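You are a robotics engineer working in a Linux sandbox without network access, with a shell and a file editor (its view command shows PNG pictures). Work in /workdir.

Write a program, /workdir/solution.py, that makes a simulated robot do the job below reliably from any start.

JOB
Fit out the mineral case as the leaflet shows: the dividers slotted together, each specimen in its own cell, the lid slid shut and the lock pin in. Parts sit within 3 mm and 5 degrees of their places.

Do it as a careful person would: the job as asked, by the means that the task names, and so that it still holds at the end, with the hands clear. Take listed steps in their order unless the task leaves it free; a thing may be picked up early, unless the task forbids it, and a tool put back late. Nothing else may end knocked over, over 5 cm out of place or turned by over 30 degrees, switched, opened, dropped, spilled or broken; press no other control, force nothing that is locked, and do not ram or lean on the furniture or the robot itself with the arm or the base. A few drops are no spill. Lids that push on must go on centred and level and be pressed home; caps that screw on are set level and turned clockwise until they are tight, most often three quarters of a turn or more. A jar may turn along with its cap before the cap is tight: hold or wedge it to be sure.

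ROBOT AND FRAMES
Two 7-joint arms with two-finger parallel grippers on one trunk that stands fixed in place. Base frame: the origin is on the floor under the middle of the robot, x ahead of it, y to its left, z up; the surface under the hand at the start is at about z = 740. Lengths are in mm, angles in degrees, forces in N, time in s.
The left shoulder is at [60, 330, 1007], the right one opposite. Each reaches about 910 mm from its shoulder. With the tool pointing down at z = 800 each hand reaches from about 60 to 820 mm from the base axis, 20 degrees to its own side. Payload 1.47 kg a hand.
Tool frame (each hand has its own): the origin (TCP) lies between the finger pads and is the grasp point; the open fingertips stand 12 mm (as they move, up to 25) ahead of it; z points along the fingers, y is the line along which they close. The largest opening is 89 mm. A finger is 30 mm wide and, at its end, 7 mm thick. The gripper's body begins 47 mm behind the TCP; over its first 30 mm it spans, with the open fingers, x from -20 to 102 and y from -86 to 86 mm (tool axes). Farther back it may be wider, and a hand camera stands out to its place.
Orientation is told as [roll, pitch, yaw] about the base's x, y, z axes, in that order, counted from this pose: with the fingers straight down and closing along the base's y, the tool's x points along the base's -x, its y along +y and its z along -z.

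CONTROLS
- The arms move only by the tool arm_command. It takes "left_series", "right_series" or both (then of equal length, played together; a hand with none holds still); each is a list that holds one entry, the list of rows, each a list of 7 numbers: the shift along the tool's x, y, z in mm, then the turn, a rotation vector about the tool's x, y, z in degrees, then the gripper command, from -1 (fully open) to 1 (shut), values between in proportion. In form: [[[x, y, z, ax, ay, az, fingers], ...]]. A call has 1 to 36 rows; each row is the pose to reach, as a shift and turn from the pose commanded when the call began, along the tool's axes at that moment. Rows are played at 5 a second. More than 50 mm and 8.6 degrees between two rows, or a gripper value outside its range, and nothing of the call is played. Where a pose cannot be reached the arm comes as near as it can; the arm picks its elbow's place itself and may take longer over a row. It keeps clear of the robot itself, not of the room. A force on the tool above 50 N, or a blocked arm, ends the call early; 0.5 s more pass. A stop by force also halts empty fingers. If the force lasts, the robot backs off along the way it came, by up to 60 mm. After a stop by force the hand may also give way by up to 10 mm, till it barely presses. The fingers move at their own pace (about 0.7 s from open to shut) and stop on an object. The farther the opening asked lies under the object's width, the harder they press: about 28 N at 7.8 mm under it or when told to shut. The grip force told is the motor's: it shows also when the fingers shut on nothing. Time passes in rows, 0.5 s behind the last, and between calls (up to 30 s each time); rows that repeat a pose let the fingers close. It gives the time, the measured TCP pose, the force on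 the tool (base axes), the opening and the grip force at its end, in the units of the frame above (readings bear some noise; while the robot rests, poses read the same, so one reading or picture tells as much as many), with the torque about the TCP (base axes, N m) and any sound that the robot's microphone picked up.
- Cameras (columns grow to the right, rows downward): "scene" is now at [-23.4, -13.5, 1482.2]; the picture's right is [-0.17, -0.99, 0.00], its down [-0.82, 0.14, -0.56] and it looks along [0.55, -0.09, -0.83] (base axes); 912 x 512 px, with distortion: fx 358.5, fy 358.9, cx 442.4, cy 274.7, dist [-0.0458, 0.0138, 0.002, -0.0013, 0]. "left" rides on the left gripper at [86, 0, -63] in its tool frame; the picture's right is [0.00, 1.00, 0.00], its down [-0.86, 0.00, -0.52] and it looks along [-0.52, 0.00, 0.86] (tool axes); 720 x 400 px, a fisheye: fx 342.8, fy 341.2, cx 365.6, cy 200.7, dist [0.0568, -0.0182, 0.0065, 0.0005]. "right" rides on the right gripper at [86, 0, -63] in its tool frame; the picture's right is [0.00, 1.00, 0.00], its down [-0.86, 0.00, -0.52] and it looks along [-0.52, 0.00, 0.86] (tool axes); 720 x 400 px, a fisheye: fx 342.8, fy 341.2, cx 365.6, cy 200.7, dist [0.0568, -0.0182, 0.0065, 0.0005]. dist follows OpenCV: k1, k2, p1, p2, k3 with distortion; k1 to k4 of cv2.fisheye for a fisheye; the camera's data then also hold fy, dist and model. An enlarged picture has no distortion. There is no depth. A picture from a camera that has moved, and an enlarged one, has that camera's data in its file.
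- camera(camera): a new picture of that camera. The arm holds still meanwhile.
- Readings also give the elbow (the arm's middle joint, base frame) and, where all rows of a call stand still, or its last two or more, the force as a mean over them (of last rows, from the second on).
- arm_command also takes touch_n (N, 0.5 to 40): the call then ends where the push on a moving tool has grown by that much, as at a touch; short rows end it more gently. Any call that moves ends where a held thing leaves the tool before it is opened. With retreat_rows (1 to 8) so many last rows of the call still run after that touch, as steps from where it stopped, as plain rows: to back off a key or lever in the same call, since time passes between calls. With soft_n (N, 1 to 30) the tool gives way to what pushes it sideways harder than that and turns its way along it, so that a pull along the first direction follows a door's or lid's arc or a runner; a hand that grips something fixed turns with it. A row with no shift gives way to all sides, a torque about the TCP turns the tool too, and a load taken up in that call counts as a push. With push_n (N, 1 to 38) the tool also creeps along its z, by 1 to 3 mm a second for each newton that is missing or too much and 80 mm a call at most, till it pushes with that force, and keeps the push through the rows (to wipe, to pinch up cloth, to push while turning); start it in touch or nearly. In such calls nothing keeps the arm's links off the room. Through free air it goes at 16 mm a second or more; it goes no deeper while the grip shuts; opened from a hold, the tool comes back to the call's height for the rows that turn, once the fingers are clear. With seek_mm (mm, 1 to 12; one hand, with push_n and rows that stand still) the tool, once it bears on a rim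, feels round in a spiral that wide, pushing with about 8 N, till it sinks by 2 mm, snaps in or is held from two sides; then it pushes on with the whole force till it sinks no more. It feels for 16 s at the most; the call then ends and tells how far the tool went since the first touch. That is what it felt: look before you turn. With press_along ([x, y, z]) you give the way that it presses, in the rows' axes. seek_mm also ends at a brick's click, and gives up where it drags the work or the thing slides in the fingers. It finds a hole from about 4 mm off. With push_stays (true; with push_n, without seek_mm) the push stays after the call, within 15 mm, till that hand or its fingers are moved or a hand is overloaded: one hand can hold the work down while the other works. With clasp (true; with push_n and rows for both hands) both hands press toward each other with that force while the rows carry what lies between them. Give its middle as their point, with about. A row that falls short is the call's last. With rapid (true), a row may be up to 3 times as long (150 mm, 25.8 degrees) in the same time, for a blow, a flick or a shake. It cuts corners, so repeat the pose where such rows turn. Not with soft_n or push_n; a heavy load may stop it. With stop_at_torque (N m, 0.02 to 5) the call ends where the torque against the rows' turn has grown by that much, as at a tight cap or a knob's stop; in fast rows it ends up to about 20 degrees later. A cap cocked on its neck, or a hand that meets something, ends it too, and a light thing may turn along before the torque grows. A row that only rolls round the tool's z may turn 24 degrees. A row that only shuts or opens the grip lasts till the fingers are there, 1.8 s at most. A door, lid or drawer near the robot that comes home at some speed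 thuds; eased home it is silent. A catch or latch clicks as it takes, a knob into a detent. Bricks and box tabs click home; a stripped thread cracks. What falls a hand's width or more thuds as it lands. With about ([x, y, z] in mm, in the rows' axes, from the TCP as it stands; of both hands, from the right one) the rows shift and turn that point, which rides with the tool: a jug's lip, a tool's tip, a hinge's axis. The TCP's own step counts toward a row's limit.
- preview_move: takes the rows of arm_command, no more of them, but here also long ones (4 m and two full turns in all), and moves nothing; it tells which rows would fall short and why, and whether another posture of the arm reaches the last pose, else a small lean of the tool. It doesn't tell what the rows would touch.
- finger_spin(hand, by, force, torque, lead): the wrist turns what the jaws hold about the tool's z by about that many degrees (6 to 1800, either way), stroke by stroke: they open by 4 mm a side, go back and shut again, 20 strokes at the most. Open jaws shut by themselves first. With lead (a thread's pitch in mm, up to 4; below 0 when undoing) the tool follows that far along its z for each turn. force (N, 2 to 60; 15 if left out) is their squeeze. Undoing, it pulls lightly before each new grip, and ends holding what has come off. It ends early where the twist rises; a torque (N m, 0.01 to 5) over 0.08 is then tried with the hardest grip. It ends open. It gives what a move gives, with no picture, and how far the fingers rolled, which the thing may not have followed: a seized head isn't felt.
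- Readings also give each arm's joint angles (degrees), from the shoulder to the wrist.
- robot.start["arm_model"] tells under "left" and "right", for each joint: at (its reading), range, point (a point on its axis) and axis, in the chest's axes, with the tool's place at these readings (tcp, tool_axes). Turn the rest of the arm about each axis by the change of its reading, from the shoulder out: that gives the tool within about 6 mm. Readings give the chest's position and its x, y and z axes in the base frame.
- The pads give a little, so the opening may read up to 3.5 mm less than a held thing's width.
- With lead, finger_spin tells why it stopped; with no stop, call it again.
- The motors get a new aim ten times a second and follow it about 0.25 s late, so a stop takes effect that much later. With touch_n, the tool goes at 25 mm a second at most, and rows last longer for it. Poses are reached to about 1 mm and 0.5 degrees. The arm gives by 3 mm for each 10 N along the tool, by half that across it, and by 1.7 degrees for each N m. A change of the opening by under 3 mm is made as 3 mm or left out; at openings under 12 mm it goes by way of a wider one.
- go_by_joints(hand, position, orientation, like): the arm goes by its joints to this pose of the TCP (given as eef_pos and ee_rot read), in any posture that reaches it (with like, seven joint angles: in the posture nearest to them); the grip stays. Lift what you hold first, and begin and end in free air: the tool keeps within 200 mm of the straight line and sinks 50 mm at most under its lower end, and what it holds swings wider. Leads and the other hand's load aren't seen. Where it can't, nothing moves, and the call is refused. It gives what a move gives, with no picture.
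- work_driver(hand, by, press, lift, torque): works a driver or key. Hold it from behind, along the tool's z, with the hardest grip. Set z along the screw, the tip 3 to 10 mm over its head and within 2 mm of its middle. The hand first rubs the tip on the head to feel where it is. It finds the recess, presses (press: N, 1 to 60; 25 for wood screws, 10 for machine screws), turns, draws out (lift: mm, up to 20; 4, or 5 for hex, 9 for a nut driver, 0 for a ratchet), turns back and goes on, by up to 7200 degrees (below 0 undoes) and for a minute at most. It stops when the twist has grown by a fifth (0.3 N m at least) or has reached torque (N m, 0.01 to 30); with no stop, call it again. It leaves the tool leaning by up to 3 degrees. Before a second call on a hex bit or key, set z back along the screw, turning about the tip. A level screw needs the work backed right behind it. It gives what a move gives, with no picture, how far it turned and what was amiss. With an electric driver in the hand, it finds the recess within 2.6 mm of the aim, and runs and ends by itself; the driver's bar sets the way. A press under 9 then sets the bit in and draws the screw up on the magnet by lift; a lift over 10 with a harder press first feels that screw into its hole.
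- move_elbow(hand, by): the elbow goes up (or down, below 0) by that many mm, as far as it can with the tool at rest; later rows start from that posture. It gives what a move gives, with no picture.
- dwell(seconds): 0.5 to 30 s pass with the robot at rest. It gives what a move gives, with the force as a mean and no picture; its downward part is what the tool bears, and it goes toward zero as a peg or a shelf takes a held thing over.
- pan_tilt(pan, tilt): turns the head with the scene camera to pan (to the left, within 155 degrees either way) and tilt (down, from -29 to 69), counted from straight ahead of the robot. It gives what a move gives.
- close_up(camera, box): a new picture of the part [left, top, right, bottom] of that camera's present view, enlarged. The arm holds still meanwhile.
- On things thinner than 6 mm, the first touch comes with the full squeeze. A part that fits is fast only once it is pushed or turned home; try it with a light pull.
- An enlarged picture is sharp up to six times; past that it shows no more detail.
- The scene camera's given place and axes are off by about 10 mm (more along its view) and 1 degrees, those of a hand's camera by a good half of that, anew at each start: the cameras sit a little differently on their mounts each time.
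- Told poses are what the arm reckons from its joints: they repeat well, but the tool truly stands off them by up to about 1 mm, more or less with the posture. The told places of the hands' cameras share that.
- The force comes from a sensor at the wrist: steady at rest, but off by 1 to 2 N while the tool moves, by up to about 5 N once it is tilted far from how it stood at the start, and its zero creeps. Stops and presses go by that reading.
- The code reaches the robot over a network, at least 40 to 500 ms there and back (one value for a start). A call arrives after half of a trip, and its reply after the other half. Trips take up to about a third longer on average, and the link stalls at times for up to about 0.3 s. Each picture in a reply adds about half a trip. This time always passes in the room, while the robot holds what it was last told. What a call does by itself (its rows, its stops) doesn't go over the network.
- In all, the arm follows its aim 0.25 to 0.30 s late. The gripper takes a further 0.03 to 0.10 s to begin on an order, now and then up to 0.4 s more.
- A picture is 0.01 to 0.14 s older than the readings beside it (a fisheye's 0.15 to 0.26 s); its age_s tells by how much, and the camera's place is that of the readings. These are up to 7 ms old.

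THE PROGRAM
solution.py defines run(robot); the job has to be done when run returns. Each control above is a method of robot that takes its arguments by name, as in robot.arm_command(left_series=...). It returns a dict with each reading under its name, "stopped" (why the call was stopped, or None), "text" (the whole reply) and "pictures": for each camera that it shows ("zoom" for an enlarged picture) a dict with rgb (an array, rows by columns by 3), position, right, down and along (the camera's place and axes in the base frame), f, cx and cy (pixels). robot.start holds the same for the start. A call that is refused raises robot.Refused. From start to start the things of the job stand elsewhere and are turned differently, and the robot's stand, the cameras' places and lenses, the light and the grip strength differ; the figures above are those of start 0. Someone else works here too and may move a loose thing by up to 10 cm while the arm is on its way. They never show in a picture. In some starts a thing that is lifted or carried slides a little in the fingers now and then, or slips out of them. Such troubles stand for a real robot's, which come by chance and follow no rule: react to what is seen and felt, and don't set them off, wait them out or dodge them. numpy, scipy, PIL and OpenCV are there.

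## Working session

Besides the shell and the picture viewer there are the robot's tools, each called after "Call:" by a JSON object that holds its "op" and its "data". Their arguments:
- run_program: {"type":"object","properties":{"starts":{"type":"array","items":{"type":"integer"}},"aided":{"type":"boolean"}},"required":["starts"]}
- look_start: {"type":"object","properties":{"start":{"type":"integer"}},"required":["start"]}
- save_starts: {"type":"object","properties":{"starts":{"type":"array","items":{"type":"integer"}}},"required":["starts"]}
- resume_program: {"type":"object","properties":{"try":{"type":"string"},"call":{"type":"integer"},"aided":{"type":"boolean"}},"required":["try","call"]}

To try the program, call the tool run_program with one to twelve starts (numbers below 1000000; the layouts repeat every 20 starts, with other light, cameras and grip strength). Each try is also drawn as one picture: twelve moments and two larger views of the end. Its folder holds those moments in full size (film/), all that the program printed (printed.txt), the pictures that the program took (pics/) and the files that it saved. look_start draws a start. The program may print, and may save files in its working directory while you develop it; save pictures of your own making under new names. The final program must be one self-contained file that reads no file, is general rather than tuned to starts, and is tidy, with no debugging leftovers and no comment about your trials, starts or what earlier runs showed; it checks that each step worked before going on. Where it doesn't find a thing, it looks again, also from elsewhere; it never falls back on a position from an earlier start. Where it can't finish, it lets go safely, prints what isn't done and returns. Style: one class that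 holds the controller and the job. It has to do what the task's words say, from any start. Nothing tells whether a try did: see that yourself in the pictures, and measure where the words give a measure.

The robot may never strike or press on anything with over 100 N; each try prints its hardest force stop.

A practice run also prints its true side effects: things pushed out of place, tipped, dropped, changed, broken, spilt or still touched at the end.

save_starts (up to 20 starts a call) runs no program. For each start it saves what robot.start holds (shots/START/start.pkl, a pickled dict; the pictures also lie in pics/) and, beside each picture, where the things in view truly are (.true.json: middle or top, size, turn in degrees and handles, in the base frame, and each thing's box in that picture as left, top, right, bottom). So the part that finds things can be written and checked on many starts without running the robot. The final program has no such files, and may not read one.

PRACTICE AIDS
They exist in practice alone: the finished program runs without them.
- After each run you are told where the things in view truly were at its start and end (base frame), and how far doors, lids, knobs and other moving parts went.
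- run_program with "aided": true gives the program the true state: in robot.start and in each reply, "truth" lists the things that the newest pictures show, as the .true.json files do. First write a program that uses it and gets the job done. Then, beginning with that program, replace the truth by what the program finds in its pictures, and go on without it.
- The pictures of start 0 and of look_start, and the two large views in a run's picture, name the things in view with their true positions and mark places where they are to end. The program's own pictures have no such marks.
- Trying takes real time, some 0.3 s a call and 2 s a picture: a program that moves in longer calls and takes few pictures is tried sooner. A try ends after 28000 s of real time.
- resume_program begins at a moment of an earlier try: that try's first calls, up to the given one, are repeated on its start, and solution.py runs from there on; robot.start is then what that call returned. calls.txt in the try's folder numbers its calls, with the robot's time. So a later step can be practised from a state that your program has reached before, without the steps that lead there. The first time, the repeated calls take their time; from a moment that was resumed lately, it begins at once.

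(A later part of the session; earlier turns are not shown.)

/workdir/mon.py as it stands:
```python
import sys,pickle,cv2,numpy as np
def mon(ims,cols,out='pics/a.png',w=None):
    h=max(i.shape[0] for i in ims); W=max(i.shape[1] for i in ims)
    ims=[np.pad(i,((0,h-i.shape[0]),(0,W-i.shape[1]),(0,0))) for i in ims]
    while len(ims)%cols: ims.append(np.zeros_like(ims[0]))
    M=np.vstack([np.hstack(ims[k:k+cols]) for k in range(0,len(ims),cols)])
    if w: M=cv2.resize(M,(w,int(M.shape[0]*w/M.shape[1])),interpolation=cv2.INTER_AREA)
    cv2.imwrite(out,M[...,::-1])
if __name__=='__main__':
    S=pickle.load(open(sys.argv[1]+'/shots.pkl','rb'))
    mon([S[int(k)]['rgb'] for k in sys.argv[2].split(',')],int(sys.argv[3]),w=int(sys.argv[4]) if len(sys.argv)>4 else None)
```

```bash
cd /workdir && cat lab.py drop.py; cat lg sm; ls runs | tail -8
```

```text
import sys,time,pickle,traceback,os,copy; sys.path.insert(0,'/workdir')
import main
from main import *
np.set_printoptions(suppress=True,precision=2,linewidth=200)
def ps(P): return 'None' if P is None else '(%.1f %.1f %.1f | yaw %.2f tilt %.1f)'%(*P[:3,3],yaw_of(P),tilt_of(P))
STATE=('correction','active','load','occupied','to_cards','case','loose','seated','filled','lid_on','pin_in','grip','slips','sought')
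class Tap:
    def __init__(s,robot): s.r=robot; s.n=0; s.f=open('log.txt','w',buffering=1); s.start=robot.start; s.Refused=robot.Refused; s.truth=robot.start.get('truth')
    def __getattr__(s,name):
        def call(**kw):
            s.n+=1; arg=' '.join('%s=%s'%(k.replace('_series',''),len(v[0]) if k.endswith('series') else (np.round(v,1).tolist() if isinstance(v,(list,float)) else v)) for k,v in kw.items() if k not in('orientation','like'))
            try: r=getattr(s.r,name)(**kw)
            except s.Refused as e: s.f.write(f'#{s.n} {name} {arg} REFUSED {e}\n'); raise
            s.truth=r.get('truth',s.truth)
            h=kw.get('hand') or ('left' if 'left_series' in kw else 'right' if 'right_series' in kw else s.job.active or 'right')
            if name=='dwell': pass
            elif name in('camera','close_up'): s.f.write(f'#{s.n} {name} {kw["camera"]}\n')
            elif h+'_eef_pos' in r:
                ex=[x for x in r['text'].split('\n') if not x.startswith(('left_','right_','chest','head','clock','stopped','right joints','left joints'))]
                s.f.write(f"#{s.n} t{r['clock']} {name.replace('arm_command','')} {arg} -> {r[h+'_eef_pos']} {r[h+'_ee_rot']} F{r[h+'_force']} {'T'+str(r[h+'_torque']) if norm(r[h+'_force'])>2 else ''} gap {r[h+'_finger_gap']} q{np.round(r[h+'_joint angles']).astype(int).tolist()} {'STOP '+r['stopped'] if r['stopped'] else ''} {'EX '+str(ex) if ex else ''}\n")
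            else: s.f.write(f"#{s.n} {name} {r['text'][:400]}\n")
            return r
        return call
class Lab(MineralCaseJob):
    def __init__(s,robot):
        if not robot.start.get('pictures',{}).keys()>={'scene','left','right'}: robot.start['pictures']={}
        super().__init__(Tap(robot)); s.robot.job=s; s.depth=0; s.skip=None; s.t0=time.time()
    def resume(s,run,call):
        st=pickle.load(open(f'/workdir/runs/{run}/state{call}.pkl','rb')); s.skip=st.pop('step'); vars(s).update(st); return s
    def log(s,*a): s.robot.f.write('   '+' '.join(ps(x) if getattr(x,'shape',0)==(4,4) else str(x) for x in a)+'\n')
    def view_of(s,camera,picture):
        v=super().view_of(camera,picture); v.n=s.robot.n; return v
    def look(s,*a,**k):
        v=super().look(*a,**k)
        d={k:x for k,x in vars(v).items() if k not in('rgb','tone')}; d['jpg']=cv2.imencode('.jpg',v.rgb.astype(np.uint8)[...,::-1],[1,95,cv2.IMWRITE_JPEG_SAMPLING_FACTOR,cv2.IMWRITE_JPEG_SAMPLING_FACTOR_444])[1]
        d['state']={k:getattr(s,k) for k in('correction','case','seated','filled','lid_on','loose')}; d['truth']=s.robot.truth; d['by']=sys._getframe(1).f_code.co_name; d['step']=getattr(s,'step',None)
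        with open('views.pkl','ab') as f: pickle.dump(d,f)
        return v
    def true(s,name): return [a for a in s.robot.truth or [] if name in a['name']]
    def fitlog(s,f,what,model,pose,a,k):
        by=sys._getframe(2).f_code.co_name; s.depth+=1
        try: r=f(*a,**k)
        finally: s.depth-=1
        if not s.depth and by not in('spot_specimens','<genexpr>','calibrate','measure') and not (by=='<listcomp>' and sys._getframe(3).f_code.co_name=='held_specimen') and by!='<listcomp>' and by not in('held_specimen','held_lid','held_divider'): s.log(what,by,ps(r.pose),'moved',step_of(inv(pose)@r.pose).round(1),'score %.2f/%d'%(r.score,r.seen))
        return r
    def track(s,model,pose,*a,**k): return s.fitlog(super().track,'track',model,pose,(model,pose,*a),k)
    def find(s,model,views,frame,*a,**k): return s.fitlog(super().find,'find',model,frame,(model,views,frame,*a),k)
    def sight_case(s,*a): r=super().sight_case(*a); s.log('sight',r.pose,'%.2f'%r.score); return r
    def align(s,h,seat,held,*a): r=super().align(h,seat,held,*a); s.log('held moved',step_of(inv(held)@r).round(1)); return r
    def roam(s,*a):
        s.depth+=1
        try: r=super().roam(*a)
        finally: s.depth-=1
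        s.log('ROAM',a[2].round(),' '.join('%.2f/%d %s %s;'%(f.score,f.seen,f.pose[:3,3].round(),Rotation.from_matrix(f.pose[:3,:3]).as_euler('xyz',degrees=True).round()) for f in r[:3])); return r
    def held_lid(s,v,p): r=super().held_lid(v,p); s.log('held lid',step_of(inv(p)@r).round(1)); return r
    def feel(s,*a,**k): r=super().feel(*a,**k); s.log('feel',sys._getframe(1).f_code.co_name,'left %.1f'%r); return r
    def adjust_camera(s,c,*a): r=super().adjust_camera(c,*a); s.log('camera',c,s.correction[c],r); return r
    def survey(s): super().survey(); s.log('SURVEY',s.case,{k:[p[:2,3].round().tolist() for p in v[:1]] for k,v in s.loose.items()})
    def require(s,c,msg):
        if not c: s.log('TROUBLE',msg)
        super().require(c,msg)
    def attempt(s,step,*a):
        s.step=(step.__name__,a)
        if s.skip and s.skip!=s.step: return True
        s.skip=None
        s.log('=====',step.__name__,a,'after call',s.robot.n,'real %.0f'%(time.time()-s.t0))
        pickle.dump({**{k:getattr(s,k) for k in STATE+('lens','aim')},'step':s.step},open(f'state{s.robot.n}.pkl','wb'))
        return super().attempt(step,*a)
    def run(s):
        try: super().run()
        except Exception: s.log(traceback.format_exc()); print(traceback.format_exc()[-400:]); return
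        s.step=('end',()); s.look('scene',apply(s.case,1.2*CASE_OUTLINE)); c=s.true('case')
        if c:
            C=flat(*c[0]['centre'][:2],TABLE,c[0]['yaw']); out=[]
            for a in s.robot.truth[1:]:
                n=a['name'].split()[0]; p=apply(inv(C),a['centre'])
                if n in CELLS: out.append('%s %s %d'%(n[:3],(p-CELLS[n][:3,3]).round().astype(int).tolist(),wrap(a['yaw']-c[0]['yaw'])))
                else: out.append('%s %s'%(n[0],p.round().astype(int).tolist()))
            s.log('END','; '.join(out))
def load_views(run):
    V={}
    with open(run+'/views.pkl','rb') as f:
        while True:
            try: d=pickle.load(f)
            except EOFError: break
            V[d['n']]=Lazy(**d)
    return V
class Lazy(SimpleNamespace):
    def __getattr__(v,k):
        if k=='screens': v.screens=[(v.tool,MineralCaseJob.finger_boxes(MineralCaseJob,v.gap))] if v.tool is not None else []; return v.screens
        if k not in('rgb','tone'): raise AttributeError(k)
        v.rgb=cv2.imdecode(v.jpg,1)[...,::-1].astype(np.float32); v.tone=cv2.GaussianBlur(np.sqrt(v.rgb+4.0),(0,0),0.9); return getattr(v,k)
from lab import *
class Drop(Lab):
    """opens the fingers part way through a carry"""
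    drop_at=None
    def carry(s,hand,pose):
        if s.armed(hand): s.drop_at=s.rng.uniform(*s.window)
        return super().carry(hand,pose)
    def armed(s,hand): return False
    window=(0,1)
    def play(s,hand,poses,gap=None,**o):
        if s.drop_at is None: return super().play(hand,poses,gap,**o)
        k=int(s.drop_at*len(poses)) if s.drop_at<1 else int(s.drop_at); s.drop_at=None
        k=min(k,len(poses)-1); batch=(poses+[poses[-1]]*5)[:k+5][:36]; org=inv(s.aim[hand]); f=1-2*(s.gap(hand)+12)/FULL_GAP
        rows=[[*map(float,step_of(org@p)),1.0 if i<k else f] for i,p in enumerate(batch)]
        s.log('DROP at row',k,'of',len(poses),batch[k]); s.dropped=batch[k]
        s.robot.arm_command(**{hand+'_series':[rows]})
        s.reading=s.robot.arm_command(**{hand+'_series':[[[0,0,0,0,0,0,1.0]]*4]}); s.reading['stopped']='the held thing left the tool'; s.aim[hand]=s.told_pose(hand); return False
class Collect(Drop):
    def __init__(s,robot,mode):
        super().__init__(robot); s.rng=np.random.default_rng(int(robot.start['right_eef_pos'][0]*10)); s.mode=mode; s.want=False
    def armed(s,hand): w=s.want and s.load is not None; s.want=False; return w
    def attempt(s,step,*a):
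        n=step.__name__
        if s.mode=='div' and n not in('prepare','seat_divider'): return False
        p={'seat_divider':0.8 if s.mode=='div' else 0,'place_specimen':0.75,'slide_lid':1,'lock_lid':0}.get(n,0)
        if s.rng.uniform()>=p: return super().attempt(step,*a)
        s.step=(n,a); s.want=True; s.dropped=None; s.log('===== drop',n,a,s.robot.n)
        try: step(*a)
        except RuntimeError as e:
            hand=s.active; s.let_go()
            if s.dropped is not None: s.views_round(hand,(*(s.dropped[:2,3]+s.rng.normal(0,25,2)),TABLE))
            if n=='place_specimen': s.loose.pop(a[0],None)
        return n!='slide_lid'
class Rescue(Drop):
    """drops each part once with probability p and lets the job recover"""
    def __init__(s,robot,p,last=None,window=(0,1)):
        super().__init__(robot); s.rng=np.random.default_rng(int(robot.start['right_eef_pos'][0]*10)+1); s.p=p; s.want=False; s.last=last; s.window=window; s.over=False
    def armed(s,hand):
        w=s.want and s.load is not None
        if w: s.want=False
        return w
    def attempt(s,step,*a):
        n=step.__name__
        if s.over and n!=s.last: return False
        s.over=n==s.last
        s.want=s.rng.uniform()<s.p.get(n,0); return super().attempt(step,*a)
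#!/bin/bash
# lg RUN [from-pattern] [n]: compact log
f=$(ls -d /workdir/runs/$1*|head -1)/log.txt
sed -E 's/ q\[[^]]*\]//; s/stopped in row ([0-9]+) \((left|right) hand\): /r\1 /; s/the force on the tool changed by/dF/' $f | awk -v p="${2:-=====}" '$0~p{f=1} f' | head -${3:-60} | cut -c1-${W:-190}
#!/bin/bash
# sm RUN: troubles per start
for d in /workdir/runs/$1*; do echo "## $(basename $d) calls $(grep -c '^#' $d/log.txt) slips $(grep -c 'left the tool' $d/log.txt)"; awk '/=====/{s=$2 $3} /TROUBLE/{print "  " s, NR, $0} /Traceback|Error/{print}' $d/log.txt | cut -c1-150 | head -${2:-8}; done
023_start19
023_start3
023_start5
023_start8
024_start38
024_start39
025_start5
025_start8
```

```bash
cd /workdir && cat src/30_camera.py src/40_models.py src/70_case.py; cat v.py off.py
```

```text
    # ---------------------------------------------------------------- cameras

    def view_of(self, camera, picture):
        axes = np.array([picture["right"], picture["down"], picture["along"]], float).T
        told = shift(*picture["position"])
        told[:3, :3] = Rotation.from_matrix(axes).as_matrix()
        rgb = np.asarray(picture["rgb"], np.float32)
        view = SimpleNamespace(
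            camera=camera, told=told, rgb=rgb, tone=cv2.GaussianBlur(np.sqrt(rgb + 4.0), (0, 0), 0.9),
            focal=np.array([picture["f"], picture.get("fy", picture["f"])]),
            centre=np.array([picture["cx"], picture["cy"]]),
            model=picture.get("model"), dist=picture.get("dist"), tool=None, screens=[])
        if camera != "scene":
            view.tool = told @ inv(CAMERA_MOUNT)
            view.screens = [(view.tool, self.finger_boxes(self.gap(camera)))]
        return view

    def look(self, camera, points=None, margin=12.0):
        """A new picture; with points, a close-up that holds them. A hand first comes to rest."""
        if camera != "scene":
            self.rest()
        if points is None:
            picture = self.robot.camera(camera=camera)["pictures"][camera]
        else:
            whole = self.view_of(camera, self.lens[camera])
            if camera != "scene":
                whole.told = self.aim[camera] @ CAMERA_MOUNT
            pixels = self.project(whole, points)
            size = np.array(whole.rgb.shape[1::-1], float) - 1.0
            low = np.clip(pixels.min(0) - margin, 0.0, size - 60.0)
            high = np.clip(pixels.max(0) + margin, low + 60.0, size)
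            picture = self.robot.close_up(camera=camera, box=[*map(float, low), *map(float, high)])
            picture = picture["pictures"]["zoom"]
        view = self.view_of(camera, picture)
        if camera != "scene" and norm(self.force(camera)) < 4.0:
            self.aim[camera] = view.tool
        return view

    def eye(self, view, correction=None):
        correction = self.correction[view.camera] if correction is None else correction
        return view.told @ nudge(correction)

    def project(self, view, points, correction=None):
        correction = self.correction[view.camera] if correction is None else correction
        x, y, z = np.moveaxis(apply(inv(self.eye(view, correction)), points), -1, 0)
        if view.model == "fisheye":
            radius = np.hypot(x, y) + 1e-9
            angle = np.arctan2(radius, z)
            scale = angle * np.polyval([*view.dist[::-1], 1.0], angle ** 2) / radius
            x, y = x * scale, y * scale
        else:
            z = np.maximum(z, 1e-3)
            x, y = x / z, y / z
            if view.model:
                k1, k2, p1, p2, k3 = view.dist
                r2 = x * x + y * y
                scale = np.polyval([k3, k2, k1, 1.0], r2)
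                x, y = (x * scale + 2 * p1 * x * y + p2 * (r2 + 2 * x * x),
                        y * scale + 2 * p2 * x * y + p1 * (r2 + 2 * y * y))
        return np.stack([x, y], -1) * view.focal * (1.0 + correction[6] / 100.0) + view.centre

    def sample(self, view, points, image=None):
        """The picture's values at a 2-d array of points, and which of them it shows."""
        pixels = self.project(view, points).astype(np.float32)
        image = view.rgb if image is None else image
        values = cv2.remap(image, pixels[..., 0], pixels[..., 1], cv2.INTER_LINEAR,
                           borderMode=cv2.BORDER_REPLICATE)
        return values, self.shows(view, points, pixels)

    def shows(self, view, points, pixels, border=3.0):
        """Which points lie in the picture and not behind its screens, each a pose with boxes."""
        size = np.array(view.rgb.shape[1::-1])
        shown = ((pixels > border) & (pixels < size - 1 - border)).all(-1)
        for pose, boxes in view.screens:
            shown[shown] = ~self.hidden(apply(inv(pose), points[shown]), apply(inv(pose), self.eye(view)[:3, 3]),
                                        boxes, -1.0)
        return shown

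    def finger_boxes(self, gap):
        tip, half = self.fingertip(gap), gap / 2.0
        boxes = [(-20, 20, -55, 55, -120, -47)]
        for side in (-1, 1):
            boxes += [(-15, 15, side * half, side * (half + 12), tip - 42, tip),
                      (-15, 15, side * (half + 3), side * (half + 50), -60, tip - 42)]
        return boxes

    @staticmethod
    def hidden(points, eye, boxes, shrink=0.5):
        """Which points have one of the boxes between them and the eye."""
        blocked = np.zeros(len(points), bool)
        start, rate = np.ascontiguousarray(points.T), np.ascontiguousarray(1.0 / (eye - points + 1e-9).T)
        for box in np.sort(np.array(boxes, float).reshape(-1, 3, 2)):
            first, second = (box[:, :1] + shrink - start) * rate, (box[:, 1:] - shrink - start) * rate
            enter, leave = np.minimum(first, second).max(0), np.maximum(first, second).min(0)
            blocked |= (leave > np.maximum(enter, 0.0)) & (enter < 1.0)
        return blocked

    @staticmethod
    def lattice(pose, xs, ys, z=0.0):
        x, y = np.meshgrid(xs, ys)
        return apply(pose, np.stack([x, y, np.full_like(x, z, float)], -1))

    # ---------------------------------------------------------------- edge models of the parts

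    @staticmethod
    def edge_model(edges, boxes, shade=None, turned=False):
        """Samples edges (start, end, spacing, and perhaps the side from which alone it counts).
        With a shade, the part is taken to be the brighter side in it, which lies to the
        left of each edge as seen from above."""
        points, along, facing, index = [], [], [], []
        for number, (start, end, spacing, *side) in enumerate(edges):
            start, way = np.array(start, float), np.subtract(end, start)
            count = max(1, round(norm(way) / spacing))
            points.append(start + np.outer((np.arange(count) + 0.5) / count, way))
            along += [way / norm(way)] * count
            facing += [side[0] if side else np.zeros(3)] * count
            index += [number] * count
        return SimpleNamespace(points=np.vstack(points), along=np.array(along), facing=np.array(facing),
                               index=np.array(index), boxes=boxes, shade=shade, turned=turned)

    @staticmethod
    def outline(edges, bottom):
        """Turns top edges into the silhouette of a slab: where its side shows, the bottom edge counts."""
        both = []
        for start, end, spacing in edges:
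            outward = np.cross(np.subtract(end, start), (0, 0, 1))
            both += [(start, end, spacing, -outward), ((*start[:2], bottom), (*end[:2], bottom), spacing, outward)]
        return both

    @staticmethod
    def rectangle(x0, x1, y0, y1, z, spacing, inset=0.0):
        return [((x0 + inset, y0, z), (x1 - inset, y0, z), spacing),
                ((x1, y0 + inset, z), (x1, y1 - inset, z), spacing),
                ((x1 - inset, y1, z), (x0 + inset, y1, z), spacing),
                ((x0, y1 - inset, z), (x0, y0 + inset, z), spacing)]

    def case_model(self, fine=False):
        """The case with what has been put into it so far; the fine one also has what shows only from near."""
        top = FLOOR + DIVIDER_HEIGHT
        edges = [((-122.5, -89, RIM), (-122.5, 89, RIM), 5), ((-113.5, -80, RIM), (-113.5, 80, RIM), 5)]
        boxes = [(-122.5, -113.5, -92, 92, 0, RIM), (106.5, 122.5, -92, 92, 0, LEDGE)]
        for side in (-1, 1):
            edges += [((-120, side * 92, RIM), (120, side * 92, RIM), 5),
                      ((-111, side * 83, RIM), (102, side * 83, RIM), 5)]
            boxes += [(-122.5, 122.5, side * 83, side * 92, 0, LEDGE), (-122.5, 122.5, side * 87, side * 92, 0, RIM),
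                      (-122.5, 105, side * 83, side * 92, 46, RIM)]
        for kind, seat in (DIVIDER_SEATS[k] for k in self.seated):
            half = DIVIDER_LENGTH[kind] / 2.0
            edges += [(apply(seat, (x - 20, y, DIVIDER_HEIGHT)), apply(seat, (x + 20, y, DIVIDER_HEIGHT)), 8)
                      for x in np.arange(28.0 - half, half, PITCH) for y in (-2, 2)]
            boxes.append(apply(seat, [(-half, -2, 0), (half, 2, DIVIDER_HEIGHT)]).T.ravel())
        if fine:
            edges += [((-117.5, -85, RIM), (-117.5, 85, RIM), 5)]
            edges += [((-115, y, RIM), (102, y, RIM), 5) for y in (-87, 87)]
            for number, (kind, seat) in enumerate(DIVIDER_SEATS):
                edges += [(apply(seat, (x, y, 1)), apply(seat, (x, y, 14)), 1.0)
                          for x in np.array([-1, 1]) * (DIVIDER_LENGTH[kind] / 2.0 - 3.0) for y in (-2.35, 2.35)
                          if number not in self.seated]
        if self.lid_on:
            return self.edge_model(edges, boxes + [(106.5, 122.5, -86, 86, LEDGE, LEDGE + HANDLE_TOP)])
        edges += [((x, -80, LEDGE), (x, 80, LEDGE), 4) for x in (106.5, 122.5)]
        edges += self.rectangle(HOLE_X - 2.8, HOLE_X + 2.8, -2.8, 2.8, LEDGE, 1.2, 1.0)
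        for name, cell in CELLS.items():
            x, y = cell[:2, 3]
            if name in self.filled:
                boxes += [(x - 25, x + 25, y - 25, y + 25, 0, FLOOR + BASE_TOP), (x - 14, x + 14, y - 12, y + 16, 0, 35)]
            for turn in (0, 90, 180, 270):
                side = flat(x, y, 0.0, turn)
                beyond = apply(side, (PITCH, 0, 0))
                if abs(beyond[0] - GRID_X) > 100 or abs(beyond[1]) > 80:
                    edges += [(apply(side, (out, -19, z)), apply(side, (out, 19, z)), 5)
                              for out, z in ((25, FLOOR), (29, top))]
                    boxes.append(apply(side, [(25, -25, 0), (29, 25, top - 4)]).T.ravel())
        return self.edge_model(edges, boxes)

    def lid_model(self, loose):
        """The lid; in the grooves its outer edges are covered."""
        edges = [((-99.7, -67, 4), (-99.7, 67, 4), 5)] + [((-117, -80, 3), (-117, 80, 3), 5)] * loose
        edges += self.rectangle(106.5, 122.5, -86, 86, HANDLE_TOP, 3, 2)
        edges += self.rectangle(HOLE_X - 2.6, HOLE_X + 2.6, -2.6, 2.6, HANDLE_TOP, 0.4, 2.0)
        edges += [((-98, y, 4), (104, y, 4), 5) for y in [-69.3, 69.3] + [-86, 86] * loose]
        return self.edge_model(edges, [(106.5, 122.5, -86, 86, 0, HANDLE_TOP)])

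    def divider_model(self, kind):
        half, top = DIVIDER_LENGTH[kind] / 2.0, DIVIDER_HEIGHT
        stops = [-half, -58, -50, -4, 4, 50, 58, half] if kind == "long" else [-half, half]
        edges = []
        for start, end in zip(stops[::2], stops[1::2]):
            edges += [((start + 1, -2, top), (end - 1, -2, top), 3), ((end - 1, 2, top), (start + 1, 2, top), 3)]
            for x, side in ((start, -1), (end, 1)):
                edges.append(((x, -0.8 * side, top), (x, 0.8 * side, top), 0.2 if abs(x) == half else 0.5))
        return self.edge_model(edges, [(-half, half, -2, 2, 0, top)], shade=SHADES["wood on red"])

    def bar_model(self, kind):
        """A divider as a plain bar about its middle, for one that may lie on any side."""
        half = np.array([DIVIDER_LENGTH[kind], 4.0, DIVIDER_HEIGHT]) / 2.0
        edges = [(half * np.roll((-1, a, b), axis), half * np.roll((1, a, b), axis), spacing)
                 for axis, spacing in enumerate((5.0, 1.5, 1.5)) for a in (-1, 1) for b in (-1, 1)]
        return self.edge_model(edges, [np.c_[-half, half].ravel()])

    def specimen_model(self, with_label):
        edges = self.outline(self.rectangle(-23.5, 23.5, -23.5, 23.5, BASE_TOP, 1.2, 1.0), 2.0)
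        if with_label:
            label = self.rectangle(-18.0, 18.0, -22.1, -15.9, BASE_TOP + 0.5, 0.0, 0.7)
            edges += [(start, end, spacing) for (start, end, _), spacing in zip(label, (2.0, 0.3, 2.0, 0.3))]
        return self.edge_model(edges, [(-12, 12, -12, 12, BASE_TOP, 26)], shade=SHADES["white"])

    def pin_model(self):
        profile = [(-14.8, 0.0), (-14.0, 3.5), (-12.0, 7.0), (-0.5, 7.0), (0.5, 2.25), (23.5, 2.25), (27.5, 1.0), (27.6, 0.0)]
        edges = []
        for (x0, r0), (x1, r1), spacing in zip(profile, profile[1:], (2, 2, 0.7, 2, 0.8, 0.5, 0.4)):
            edges += [((x0, -r0, 0), (x1, -r1, 0), spacing), ((x1, r1, 0), (x0, r0, 0), spacing)]
        return self.edge_model(edges, [], shade=SHADES["brass"], turned=True)

    # ---------------------------------------------------------------- the case

    def prepare(self):
        """Finds the case, calibrates all three cameras on it and surveys the table."""
        for hand in reversed(SHOULDER):
            self.go_by_joints(hand, *PARKED[hand])
        self.active = None
        self.robot.pan_tilt(pan=-6.0, tilt=54.0)
        self.lens["scene"] = self.robot.camera(camera="scene")["pictures"]["scene"]
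        model = self.case_model()
        found = self.search(model, self.table_views(), flat(520.0, -100.0, TABLE, 0.0), (300.0, 500.0),
                            np.arange(0, 180, 2), 2.5, 3, 120.0)
        for pose in (candidate.pose @ rot("z", turn) for candidate in found for turn in (180, 0, 180, 0)):
            self.case = pose
            if self.calibrate("right"):
                break
        else:
            raise RuntimeError("the case is nowhere to be seen")
        self.require(self.calibrate("left") or self.calibrate("left"), "the left camera does not see the case")
        self.park()
        view = self.look("scene", apply(self.case, CASE_OUTLINE), 30.0)
        fit = self.sight_case(view, self.case, 50.0, (-20, -10, 0, 10, 20))
        self.require(fit.score > 0.5, "the scene camera does not see the case")
        self.adjust_camera("scene", model, self.case, [(view, fit)], (0, 0, 0, 0, 0, 0), (10, 10, 15, 1, 1, 1, 0.3))
        self.survey()

    def sight_case(self, view, pose, span, heights):
        """The case as a camera sees it whose place is not yet known exactly."""
        return max((self.find(self.case_model(), [view], pose @ shift(0, 0, height), span, np.arange(-4, 4.1, 1),
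                              1.5, 4, NEARLY_LEVEL) for height in heights), key=lambda fit: fit.score)

    def lacks_hole(self, view, case):
        """The case's ends are much alike, but only one has the lock's dark hole."""
        rgb, shown = self.sample(view, self.lattice(case, HOLE_X + np.array([-1.5, 0.0, 1.5]), [-6.5, 0.0, 6.5], LEDGE))
        before, middle, after = rgb.sum(-1) + 10.0
        return shown.all() and (middle > 0.72 * np.minimum(before, after)).all()

    def calibrate(self, hand):
        """Looks at the case from five sides and corrects the hand's camera so that they agree."""
        self.use(hand)
        model, case, sightings = self.case_model(), self.case, []
        for distance, turn, side in ((200, 0, -60), (200, 0, 60), (160, 80, 0), (160, -80, 0), (130, 0, 0)):
            if (pose := self.viewpoint(hand, case[:3, 3], distance, turn, side)) is None:
                continue
            if not self.travel(hand, pose, CRUISE, FULL_GAP) and norm((self.aim[hand] - pose)[:3, 3]) > 40.0:
                continue
            view = self.look(hand, apply(case, 1.2 * CASE_OUTLINE + (0, 0, RIM)))
            if sightings:
                fit = self.sight_case(view, case, 30.0, (-1.5, 1.5))
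            else:
                rough = self.search(model, [view], case, 110.0, np.arange(-4, 4.1, 2), 2.5)[0].pose
                fit = self.sight_case(view, rough, 25.0, np.arange(-18.0, 18.1, 4.5))
            if fit.score > 0.6 and not self.lacks_hole(view, fit.pose):
                case = flat(*fit.pose[:3, 3], yaw_of(fit.pose))
                sightings.append((view, fit))
            elif not sightings:
                return False
        if len(sightings) < 4:
            return False
        self.case = flat(*case[:2, 3], TABLE, yaw_of(case))
        for _ in range(2):
            self.case = self.adjust_camera(hand, model, self.case, sightings, (30, 30, 0, 0, 0, 5), (6, 6, 6, 1, 1, 1, 1))
            sightings = [(view, self.track(model, self.case, [view], (1, 1, 1, 0.3, 0.3, 0.3), 1.5)) for view, _ in sightings]
        if all(fit.score > 0.6 and norm(step_of(inv(self.case) @ fit.pose)) < 2.5 for _, fit in sightings):
            return True
        self.correction[hand] = np.zeros(7)
        return False

    def refit_case(self, view):
        """Follows a small shift of the case. Tells whether the view shows it there."""
        model = self.case_model(True)
        fit = max((self.track(model, self.case @ shift(*start), [view], FLAT_ON_TABLE, 2.5)
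                   for start in corners((0, -3.5, 3.5), (0, -3.5, 3.5))),
                  key=lambda fit: fit.score - 0.005 * norm((fit.pose - self.case)[:2, 3]))
        if fit.score > 0.5:
            self.case = flat(*fit.pose[:2, 3], TABLE, yaw_of(fit.pose))
        return fit.score > 0.5

    def locate_case(self, hand):
        """Looks from high up for a case that has been shifted."""
        pose = self.viewpoint(hand, self.case[:3, 3], 210.0)
        self.require(pose is not None, "the case is out of sight")
        self.go(hand, pose)
        fit = self.find(self.case_model(), [self.look(hand)], self.case, 120.0, np.arange(-30, 31, 2), 2.0)
        self.require(fit.score > 0.5, "the case is not where it was")
        self.case = fit.pose

    def bring_case(self, suitable):
        """Slides the case over the felt, if need be, till it stands where suitable(case, spare) holds."""
        for _ in range(8):
            if suitable(self.case, 0.0):
                return
            self.survey()
            path = self.plan_slide(suitable)
            swept = np.any([self.area(pose, 135.0, 105.0) for pose in path[2:]], 0)
            in_the_way = [name for name, area in self.specimen_areas().items()
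                          if (area & swept & ~self.area(self.case, 140.0, 110.0)).any()]
            for name in in_the_way:
                self.relay(name, *self.approach(name, lambda pose: self.choose(SPECIMEN_GRIPS, [pose]), 46.0, 65.0), swept)
            self.slide_case(path)
        raise RuntimeError("the case could not be brought within reach")

    def plan_slide(self, suitable):
        """The cheapest path to a suitable pose, in steps of 10 mm and 6 degrees. It keeps to bare
        felt, but at a price it crosses specimens, which can be moved, and the strip that the case hides."""
        own = self.area(self.case, 140.0, 110.0)
        eye = np.array(self.lens["scene"]["position"])
        shadow = shift(*(self.case[:2, 3] - eye[:2]) * RIM / (eye[2] - TABLE - RIM), 0.0) @ self.case
        doubtful = np.any([self.area(shadow, 148.0, 115.0) & (self.to_cards > 50.0), *self.specimen_areas().values()], 0)
        fixed = self.occupied & ~own & ~ndimage.binary_dilation(doubtful, iterations=2)
        turns, steps = np.arange(-180.0, 181.0, 6.0), np.arange(-300.0, 301.0, 10.0)
        places = self.lattice(shift(*self.case[:3, 3]), steps, steps)
        reach = np.arange(-170.0, 171.0, 5.0)
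        cost = []
        for turn in turns:
            local = self.lattice(rot("z", -yaw_of(self.case) - turn), reach, reach)
            footprint = ((abs(local[..., 0]) < 132.0) & (abs(local[..., 1]) < 101.0)).astype(np.float32)
            blocked, hindered = (self.map_at(cv2.filter2D(layer.astype(np.float32), -1, footprint), places) > 0.5
                                 for layer in (fixed, doubtful & ~own))
            cost.append(1.0 + 10.0 * hindered + 1e4 * blocked)
        cost = np.array(cost)
        index = np.arange(cost.size).reshape(cost.shape)
        first, second = (np.concatenate([np.delete(index, end, axis).ravel() for axis in range(3)]) for end in (-1, 0))
        graph = csr_matrix((cost.flat[first] + cost.flat[second], (first, second)), (cost.size, cost.size))
        distance, before = csgraph.dijkstra(graph, False, cost.size // 2, True, limit=5e3)

        def state(node):
            turn, row, column = np.unravel_index(node, cost.shape)
            return np.r_[places[row, column], yaw_of(self.case) + turns[turn]]

        goals = index[::2, ::2, ::2][np.isfinite(distance).reshape(cost.shape)[::2, ::2, ::2]]
        nodes = [next((node for node in goals[np.argsort(distance[goals])] if suitable(flat(*state(node)), 15.0)), None)]
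        self.require(nodes[0] is not None, "there is no room to slide the case to")
        while before[nodes[0]] >= 0:
            nodes.insert(0, before[nodes[0]])
        states = np.pad([state(node) for node in nodes], ((1, 1), (0, 0)), "edge")
        return [flat(*smooth) for smooth in ndimage.uniform_filter1d(states, 3, 0, mode="nearest")]

    def slide_case(self, path):
        """Pinches a wall and takes the case along the path for as long as that grip can follow."""
        def steps(option):
            hand, grip = option
            return next((k for k, pose in enumerate(path) if not self.usable(hand, pose @ grip, 3.0)), len(path))

        hand, grip = max(((hand, grip) for hand in SHOULDER for grip in WALL_GRIPS), key=steps)
        path = path[:steps((hand, grip))]
        self.require(len(path) > 2, "no wall of the case is within reach")
        self.go(hand, self.case @ grip @ shift(0, 0, -70), 25.0)
        view = self.look(hand)
        fit = self.find(self.case_model(), [view], self.case, 10.0, (-2, -1, 0, 1, 2), 1.0)
        self.require(fit.score > 0.5, "the case is not where it was")
        self.grasp(hand, fit.pose @ grip, (4.0, 13.0), 25.0)
        self.load = None
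        arrived = self.move(hand, *(pose @ grip for pose in path), stride=7.0, turn=3.0)
        self.case = self.aim[hand] @ inv(grip)
        self.case = flat(*self.case[:2, 3], TABLE, yaw_of(self.case))
        self.release(hand, 25.0)
        self.locate_case(hand)
        self.require(arrived, "the case stuck on its way")

    def fillable(self, case, spare):
        """Whether the right hand reaches all cells."""
        return all(self.choose(SQUARE_GRIPS, [case @ cell], ["right"], spare) for cell in CELLS.values())

    def lid_way(self, case):
        return [case @ shift(x, 0.0, LEDGE) for x in (240.0, 120.0, 0.0)]

    def closable(self, case, spare):
        """Whether a hand can take the lid from where it lies and slide it in, and the pin can follow."""
        outline = apply(case, corners((122.5, 240.0, 365.0), (-86, 86), LEDGE))
        front = MAP_X[np.argmin(self.occupied.all(0))]
        return (outline[:, 0].min() > front - 60.0 + spare and self.clear_of_cards(outline, 20.0 + spare)
                and any(self.can_lean(hand, case @ PIN_SEAT, spare) for hand in SHOULDER)
                and any(self.choose([grip], self.loose["lid"][:1], [hand])
                        and self.choose([grip], self.lid_way(case), [hand], spare)
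                        for grip in LID_GRIPS for hand in SHOULDER))

    def align(self, hand, seat, held, height, measure):
        """Carries the load to that height over its seat in the case and finds both again.
        measure(view, pose) tells the load's true pose. Returns its pose in the tool's frame."""
        for _ in range(3):
            self.carry(hand, shift(0, 0, height) @ self.case @ seat @ inv(held))
            view = self.look(hand, apply(self.aim[hand], [(92, 0, 11), (-50, 0, 11), (20, 80, 40), (20, -80, 40)]), 0.0)
            if self.refit_case(view):
                return inv(view.tool) @ measure(view, view.tool @ held)
            self.locate_case(hand)
        raise RuntimeError("the case is not to be seen under the hand")

import sys
from off import *
J,V=replay(sys.argv[1]); ns=[int(a) for a in sys.argv[2:]]
if not ns: print([(n,v.by) for n,v in V.items()])
else: mon([V[n].rgb.astype(np.uint8) for n in ns],2 if len(ns)<7 else 3,w=1400)
from lab import *
from mon import mon
def job_for(start):
    return MineralCaseJob(SimpleNamespace(start=pickle.load(open(f'/workdir/shots/{start%20}/start.pkl','rb'))))
def views_of(J,run):
    V=[]
    for p in pickle.load(open(run+'/shots.pkl','rb')):
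        v=J.view_of(p['cam'],p); v.tag=p.get('tag'); v.truth=p.get('truth'); v.obj=p.get('obj'); v.gap=p.get('gap'); V.append(v)
    return V
def replay(run):
    import glob
    run=glob.glob(f'/workdir/runs/{run}')[0]
    J=job_for(int(run.split('start')[-1].split('_')[0])); return J,load_views(run)
def at(J,v):
    for k,x in v.state.items(): setattr(J,k,x)
    return v
def draw(J,v,items,im=None):
    im=v.rgb.astype(np.uint8).copy() if im is None else im
    for m,P in items:
        W=apply(P,m.points);uv=J.project(v,W);ok=J.shows(v,W,uv)&J.in_sight(m,apply(inv(P),J.eye(v)[:3,3]))
        for u in uv[ok]: cv2.circle(im,tuple((u*8).round().astype(int).tolist()),9,(0,255,255),-1,cv2.LINE_AA,3)
    return im
```

```bash
cd /workdir && grep -nE "=====|ROAM|TROUBLE|DROP|END|find hand_over|feel enter|held moved|find inspect" runs/025_start5/log.txt | cut -c1-230 | head -90
```

```text
1:   ===== prepare () after call 0 real 0
66:   ===== seat_divider (0,) after call 56 real 94
71:   find inspect (459.9 -445.0 747.4 | yaw 90.00 tilt 0.0) moved [-0.   0.6  0.4  0.   0.   0. ] score 1.00/158
77:   DROP at row 12 of 26 (489.6 -310.5 845.0 | yaw 176.08 tilt 0.0)
80:   TROUBLE it was lost on the way
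104:   ROAM [ 490. -307.  740.] 0.83/501 [ 430. -445.  757.] [-180.   -0.   90.]; 0.81/699 [ 456. -315.  750.] [-180.   -0.  170.]; 0.73/394 [ 400. -472.  757.] [ 1.  0. 90.];
135:   held moved [ 0.9  0.8 -0.  -0.  -0.  -0. ]
139:   feel enter_divider left 0.0
142:   ===== seat_divider (1,) after call 126 real 263
145:   find inspect (429.7 -444.7 747.1 | yaw 89.97 tilt 0.0) moved [ 0.3  0.8  0.1  0.   0.  -0. ] score 1.00/158
151:   DROP at row 13 of 26 (449.5 -295.1 845.0 | yaw -176.11 tilt 0.0)
154:   TROUBLE it was lost on the way
178:   ROAM [ 449. -293.  740.] 0.83/700 [ 415. -307.  750.] [180.   0.  -3.]; 0.72/442 [ 401. -471.  758.] [  8.   0. -90.]; 0.64/377 [ 397. -472.  776.] [ 14.   0. -90.];
209:   held moved [ 1.   0.8  0.   0.  -0.   0. ]
213:   feel enter_divider left 0.0
216:   ===== seat_divider (2,) after call 194 real 429
219:   find inspect (370.0 -445.0 747.4 | yaw 89.91 tilt 0.0) moved [-0.  -1.   0.4  0.   0.  -0.1] score 1.00/124
225:   DROP at row 13 of 16 (486.1 -127.9 845.0 | yaw 173.06 tilt 0.0)
228:   TROUBLE it was lost on the way
252:   ROAM [ 475. -157.  740.] 0.86/605 [ 485. -149.  778.] [-93.  12. -15.]; 0.64/205 [ 582. -124.  769.] [48. -0. 90.]; 0.50/287 [577. -95. 782.] [173.  -0. -90.];
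283:   held moved [-0.8  0.9  0.  -0.   0.  -0. ]
287:   feel enter_divider left 23.1
293:   held moved [-0.8  0.9  0.   0.  -0.  -0. ]
297:   feel enter_divider left 23.0
303:   held moved [-0.8  0.9  0.   0.  -0.   0. ]
307:   feel enter_divider left 22.6
333:   find inspect (398.7 -444.8 747.5 | yaw 89.86 tilt 0.0) moved [ 0.2  0.3  0.5  0.   0.  -0.1] score 1.00/124
341:   held moved [-1.1  0.9  0.   0.  -0.  -0. ]
345:   feel enter_divider left 14.2
347:   feel enter_divider left 17.9
350:   feel enter_divider left 13.7
356:   held moved [-0.8  0.9  0.  -0.   0.  -0. ]
360:   feel enter_divider left 13.7
362:   feel enter_divider left 17.6
365:   feel enter_divider left 13.6
371:   held moved [-0.8  0.9 -0.   0.   0.  -0. ]
375:   feel enter_divider left 13.8
377:   feel enter_divider left 17.6
380:   feel enter_divider left 13.5
406:   find inspect (395.6 -446.6 747.5 | yaw 89.75 tilt 0.0) moved [-0.1  0.4  0.5  0.   0.  -0.3] score 1.00/124
414:   held moved [0.  0.8 0.  0.  0.  0. ]
418:   feel enter_divider left 14.4
420:   feel enter_divider left 18.2
423:   feel enter_divider left 14.4
429:   held moved [0.2 0.9 0.  0.  0.  0. ]
433:   feel enter_divider left 14.4
435:   feel enter_divider left 18.3
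438:   feel enter_divider left 14.3
444:   held moved [ 0.3  0.8  0.  -0.   0.  -0. ]
448:   feel enter_divider left 14.2
450:   feel enter_divider left 18.1
453:   feel enter_divider left 14.0
479:   find inspect (335.4 -445.1 747.5 | yaw 89.73 tilt 0.0) moved [-0.1  0.6  0.5  0.   0.  -0.3] score 1.00/124
487:   held moved [-0.3  0.9  0.  -0.   0.   0. ]
491:   feel enter_divider left 14.0
493:   feel enter_divider left 17.9
496:   feel enter_divider left 13.9
502:   held moved [-0.3  0.9  0.   0.  -0.   0. ]
506:   feel enter_divider left 14.4
508:   feel enter_divider left 18.3
511:   feel enter_divider left 14.2
517:   held moved [-0.2  0.9  0.   0.   0.  -0. ]
521:   feel enter_divider left 14.0
523:   feel enter_divider left 17.7
526:   feel enter_divider left 13.5
540:   END s [287, -163, 17]; s [288, -132, 17]; s [288, -111, 15]; l [-4, -27, 17]; l [-4, 27, 17]; pyr [-378, -79, 8] 66; mal [-451, 98, 8] -111; qua [-396, 45, 8] 34; gar [-185, -206, 6] -12; lap [-137, 15, 7] 2; cal [-253, 94,
```

```bash
cd /workdir && python3 v.py 025_start5 | cut -c1-2500
```

```text
[(5, 'table_views'), (6, 'table_views'), (7, 'table_views'), (8, 'table_views'), (9, 'table_views'), (10, 'table_views'), (11, 'map_table'), (15, 'calibrate'), (18, 'calibrate'), (21, 'calibrate'), (24, 'calibrate'), (27, 'calibrate'), (30, 'map_table'), (34, 'calibrate'), (37, 'calibrate'), (40, 'calibrate'), (43, 'calibrate'), (46, 'calibrate'), (49, 'prepare'), (50, 'table_views'), (51, 'table_views'), (52, 'table_views'), (53, 'table_views'), (54, 'table_views'), (55, 'table_views'), (56, 'map_table'), (57, 'map_table'), (61, 'inspect'), (72, 'table_views'), (73, 'table_views'), (74, 'table_views'), (75, 'table_views'), (76, 'table_views'), (77, 'table_views'), (78, 'map_table'), (79, 'map_table'),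 (83, 'views_round'), (86, 'views_round'), (89, 'views_round'), (92, 'views_round'), (110, 'hand_over'), (121, 'align'), (129, 'inspect'), (140, 'table_views'), (141, 'table_views'), (142, 'table_views'), (143, 'table_views'), (144, 'table_views'), (145, 'table_views'), (146, 'map_table'), (147, 'map_table'), (151, 'views_round'), (154, 'views_round'), (157, 'views_round'), (160, 'views_round'), (178, 'hand_over'), (189, 'align'), (197, 'inspect'), (208, 'table_views'), (209, 'table_views'), (210, 'table_views'), (211, 'table_views'), (212, 'table_views'), (213, 'table_views'), (214, 'map_table'), (215, 'map_table'), (219, 'views_round'), (222, 'views_round'), (225, 'views_round'), (228, 'views_round'), (246, 'hand_over'), (257, 'align'), (265, 'align'), (273, 'align'), (286, 'table_views'), (287, 'table_views'), (288, 'table_views'), (289, 'table_views'), (290, 'table_views'), (291, 'table_views'), (292, 'map_table'), (293, 'map_table'), (297, 'inspect'), (304, 'align'), (315, 'align'), (326, 'align'), (342, 'table_views'), (343, 'table_views'), (344, 'table_views'), (345, 'table_views'), (346, 'table_views'), (347, 'table_views'), (348, 'map_table'), (349, 'map_table'), (353, 'inspect'), (360, 'align'), (371, 'align'), (382, 'align'), (398, 'table_views'), (399, 'table_views'), (400, 'table_views'), (401, 'table_views'), (402, 'table_views'), (403, 'table_views'), (404, 'map_table'), (405, 'map_table'), (409, 'inspect'), (416, 'align'), (427, 'align'), (438, 'align'), (454, 'run')]
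```

```bash
cd /workdir && python3 v.py 025_start5 110 178 246 121 189 257 304 360 454
```

```text
(no output)
```

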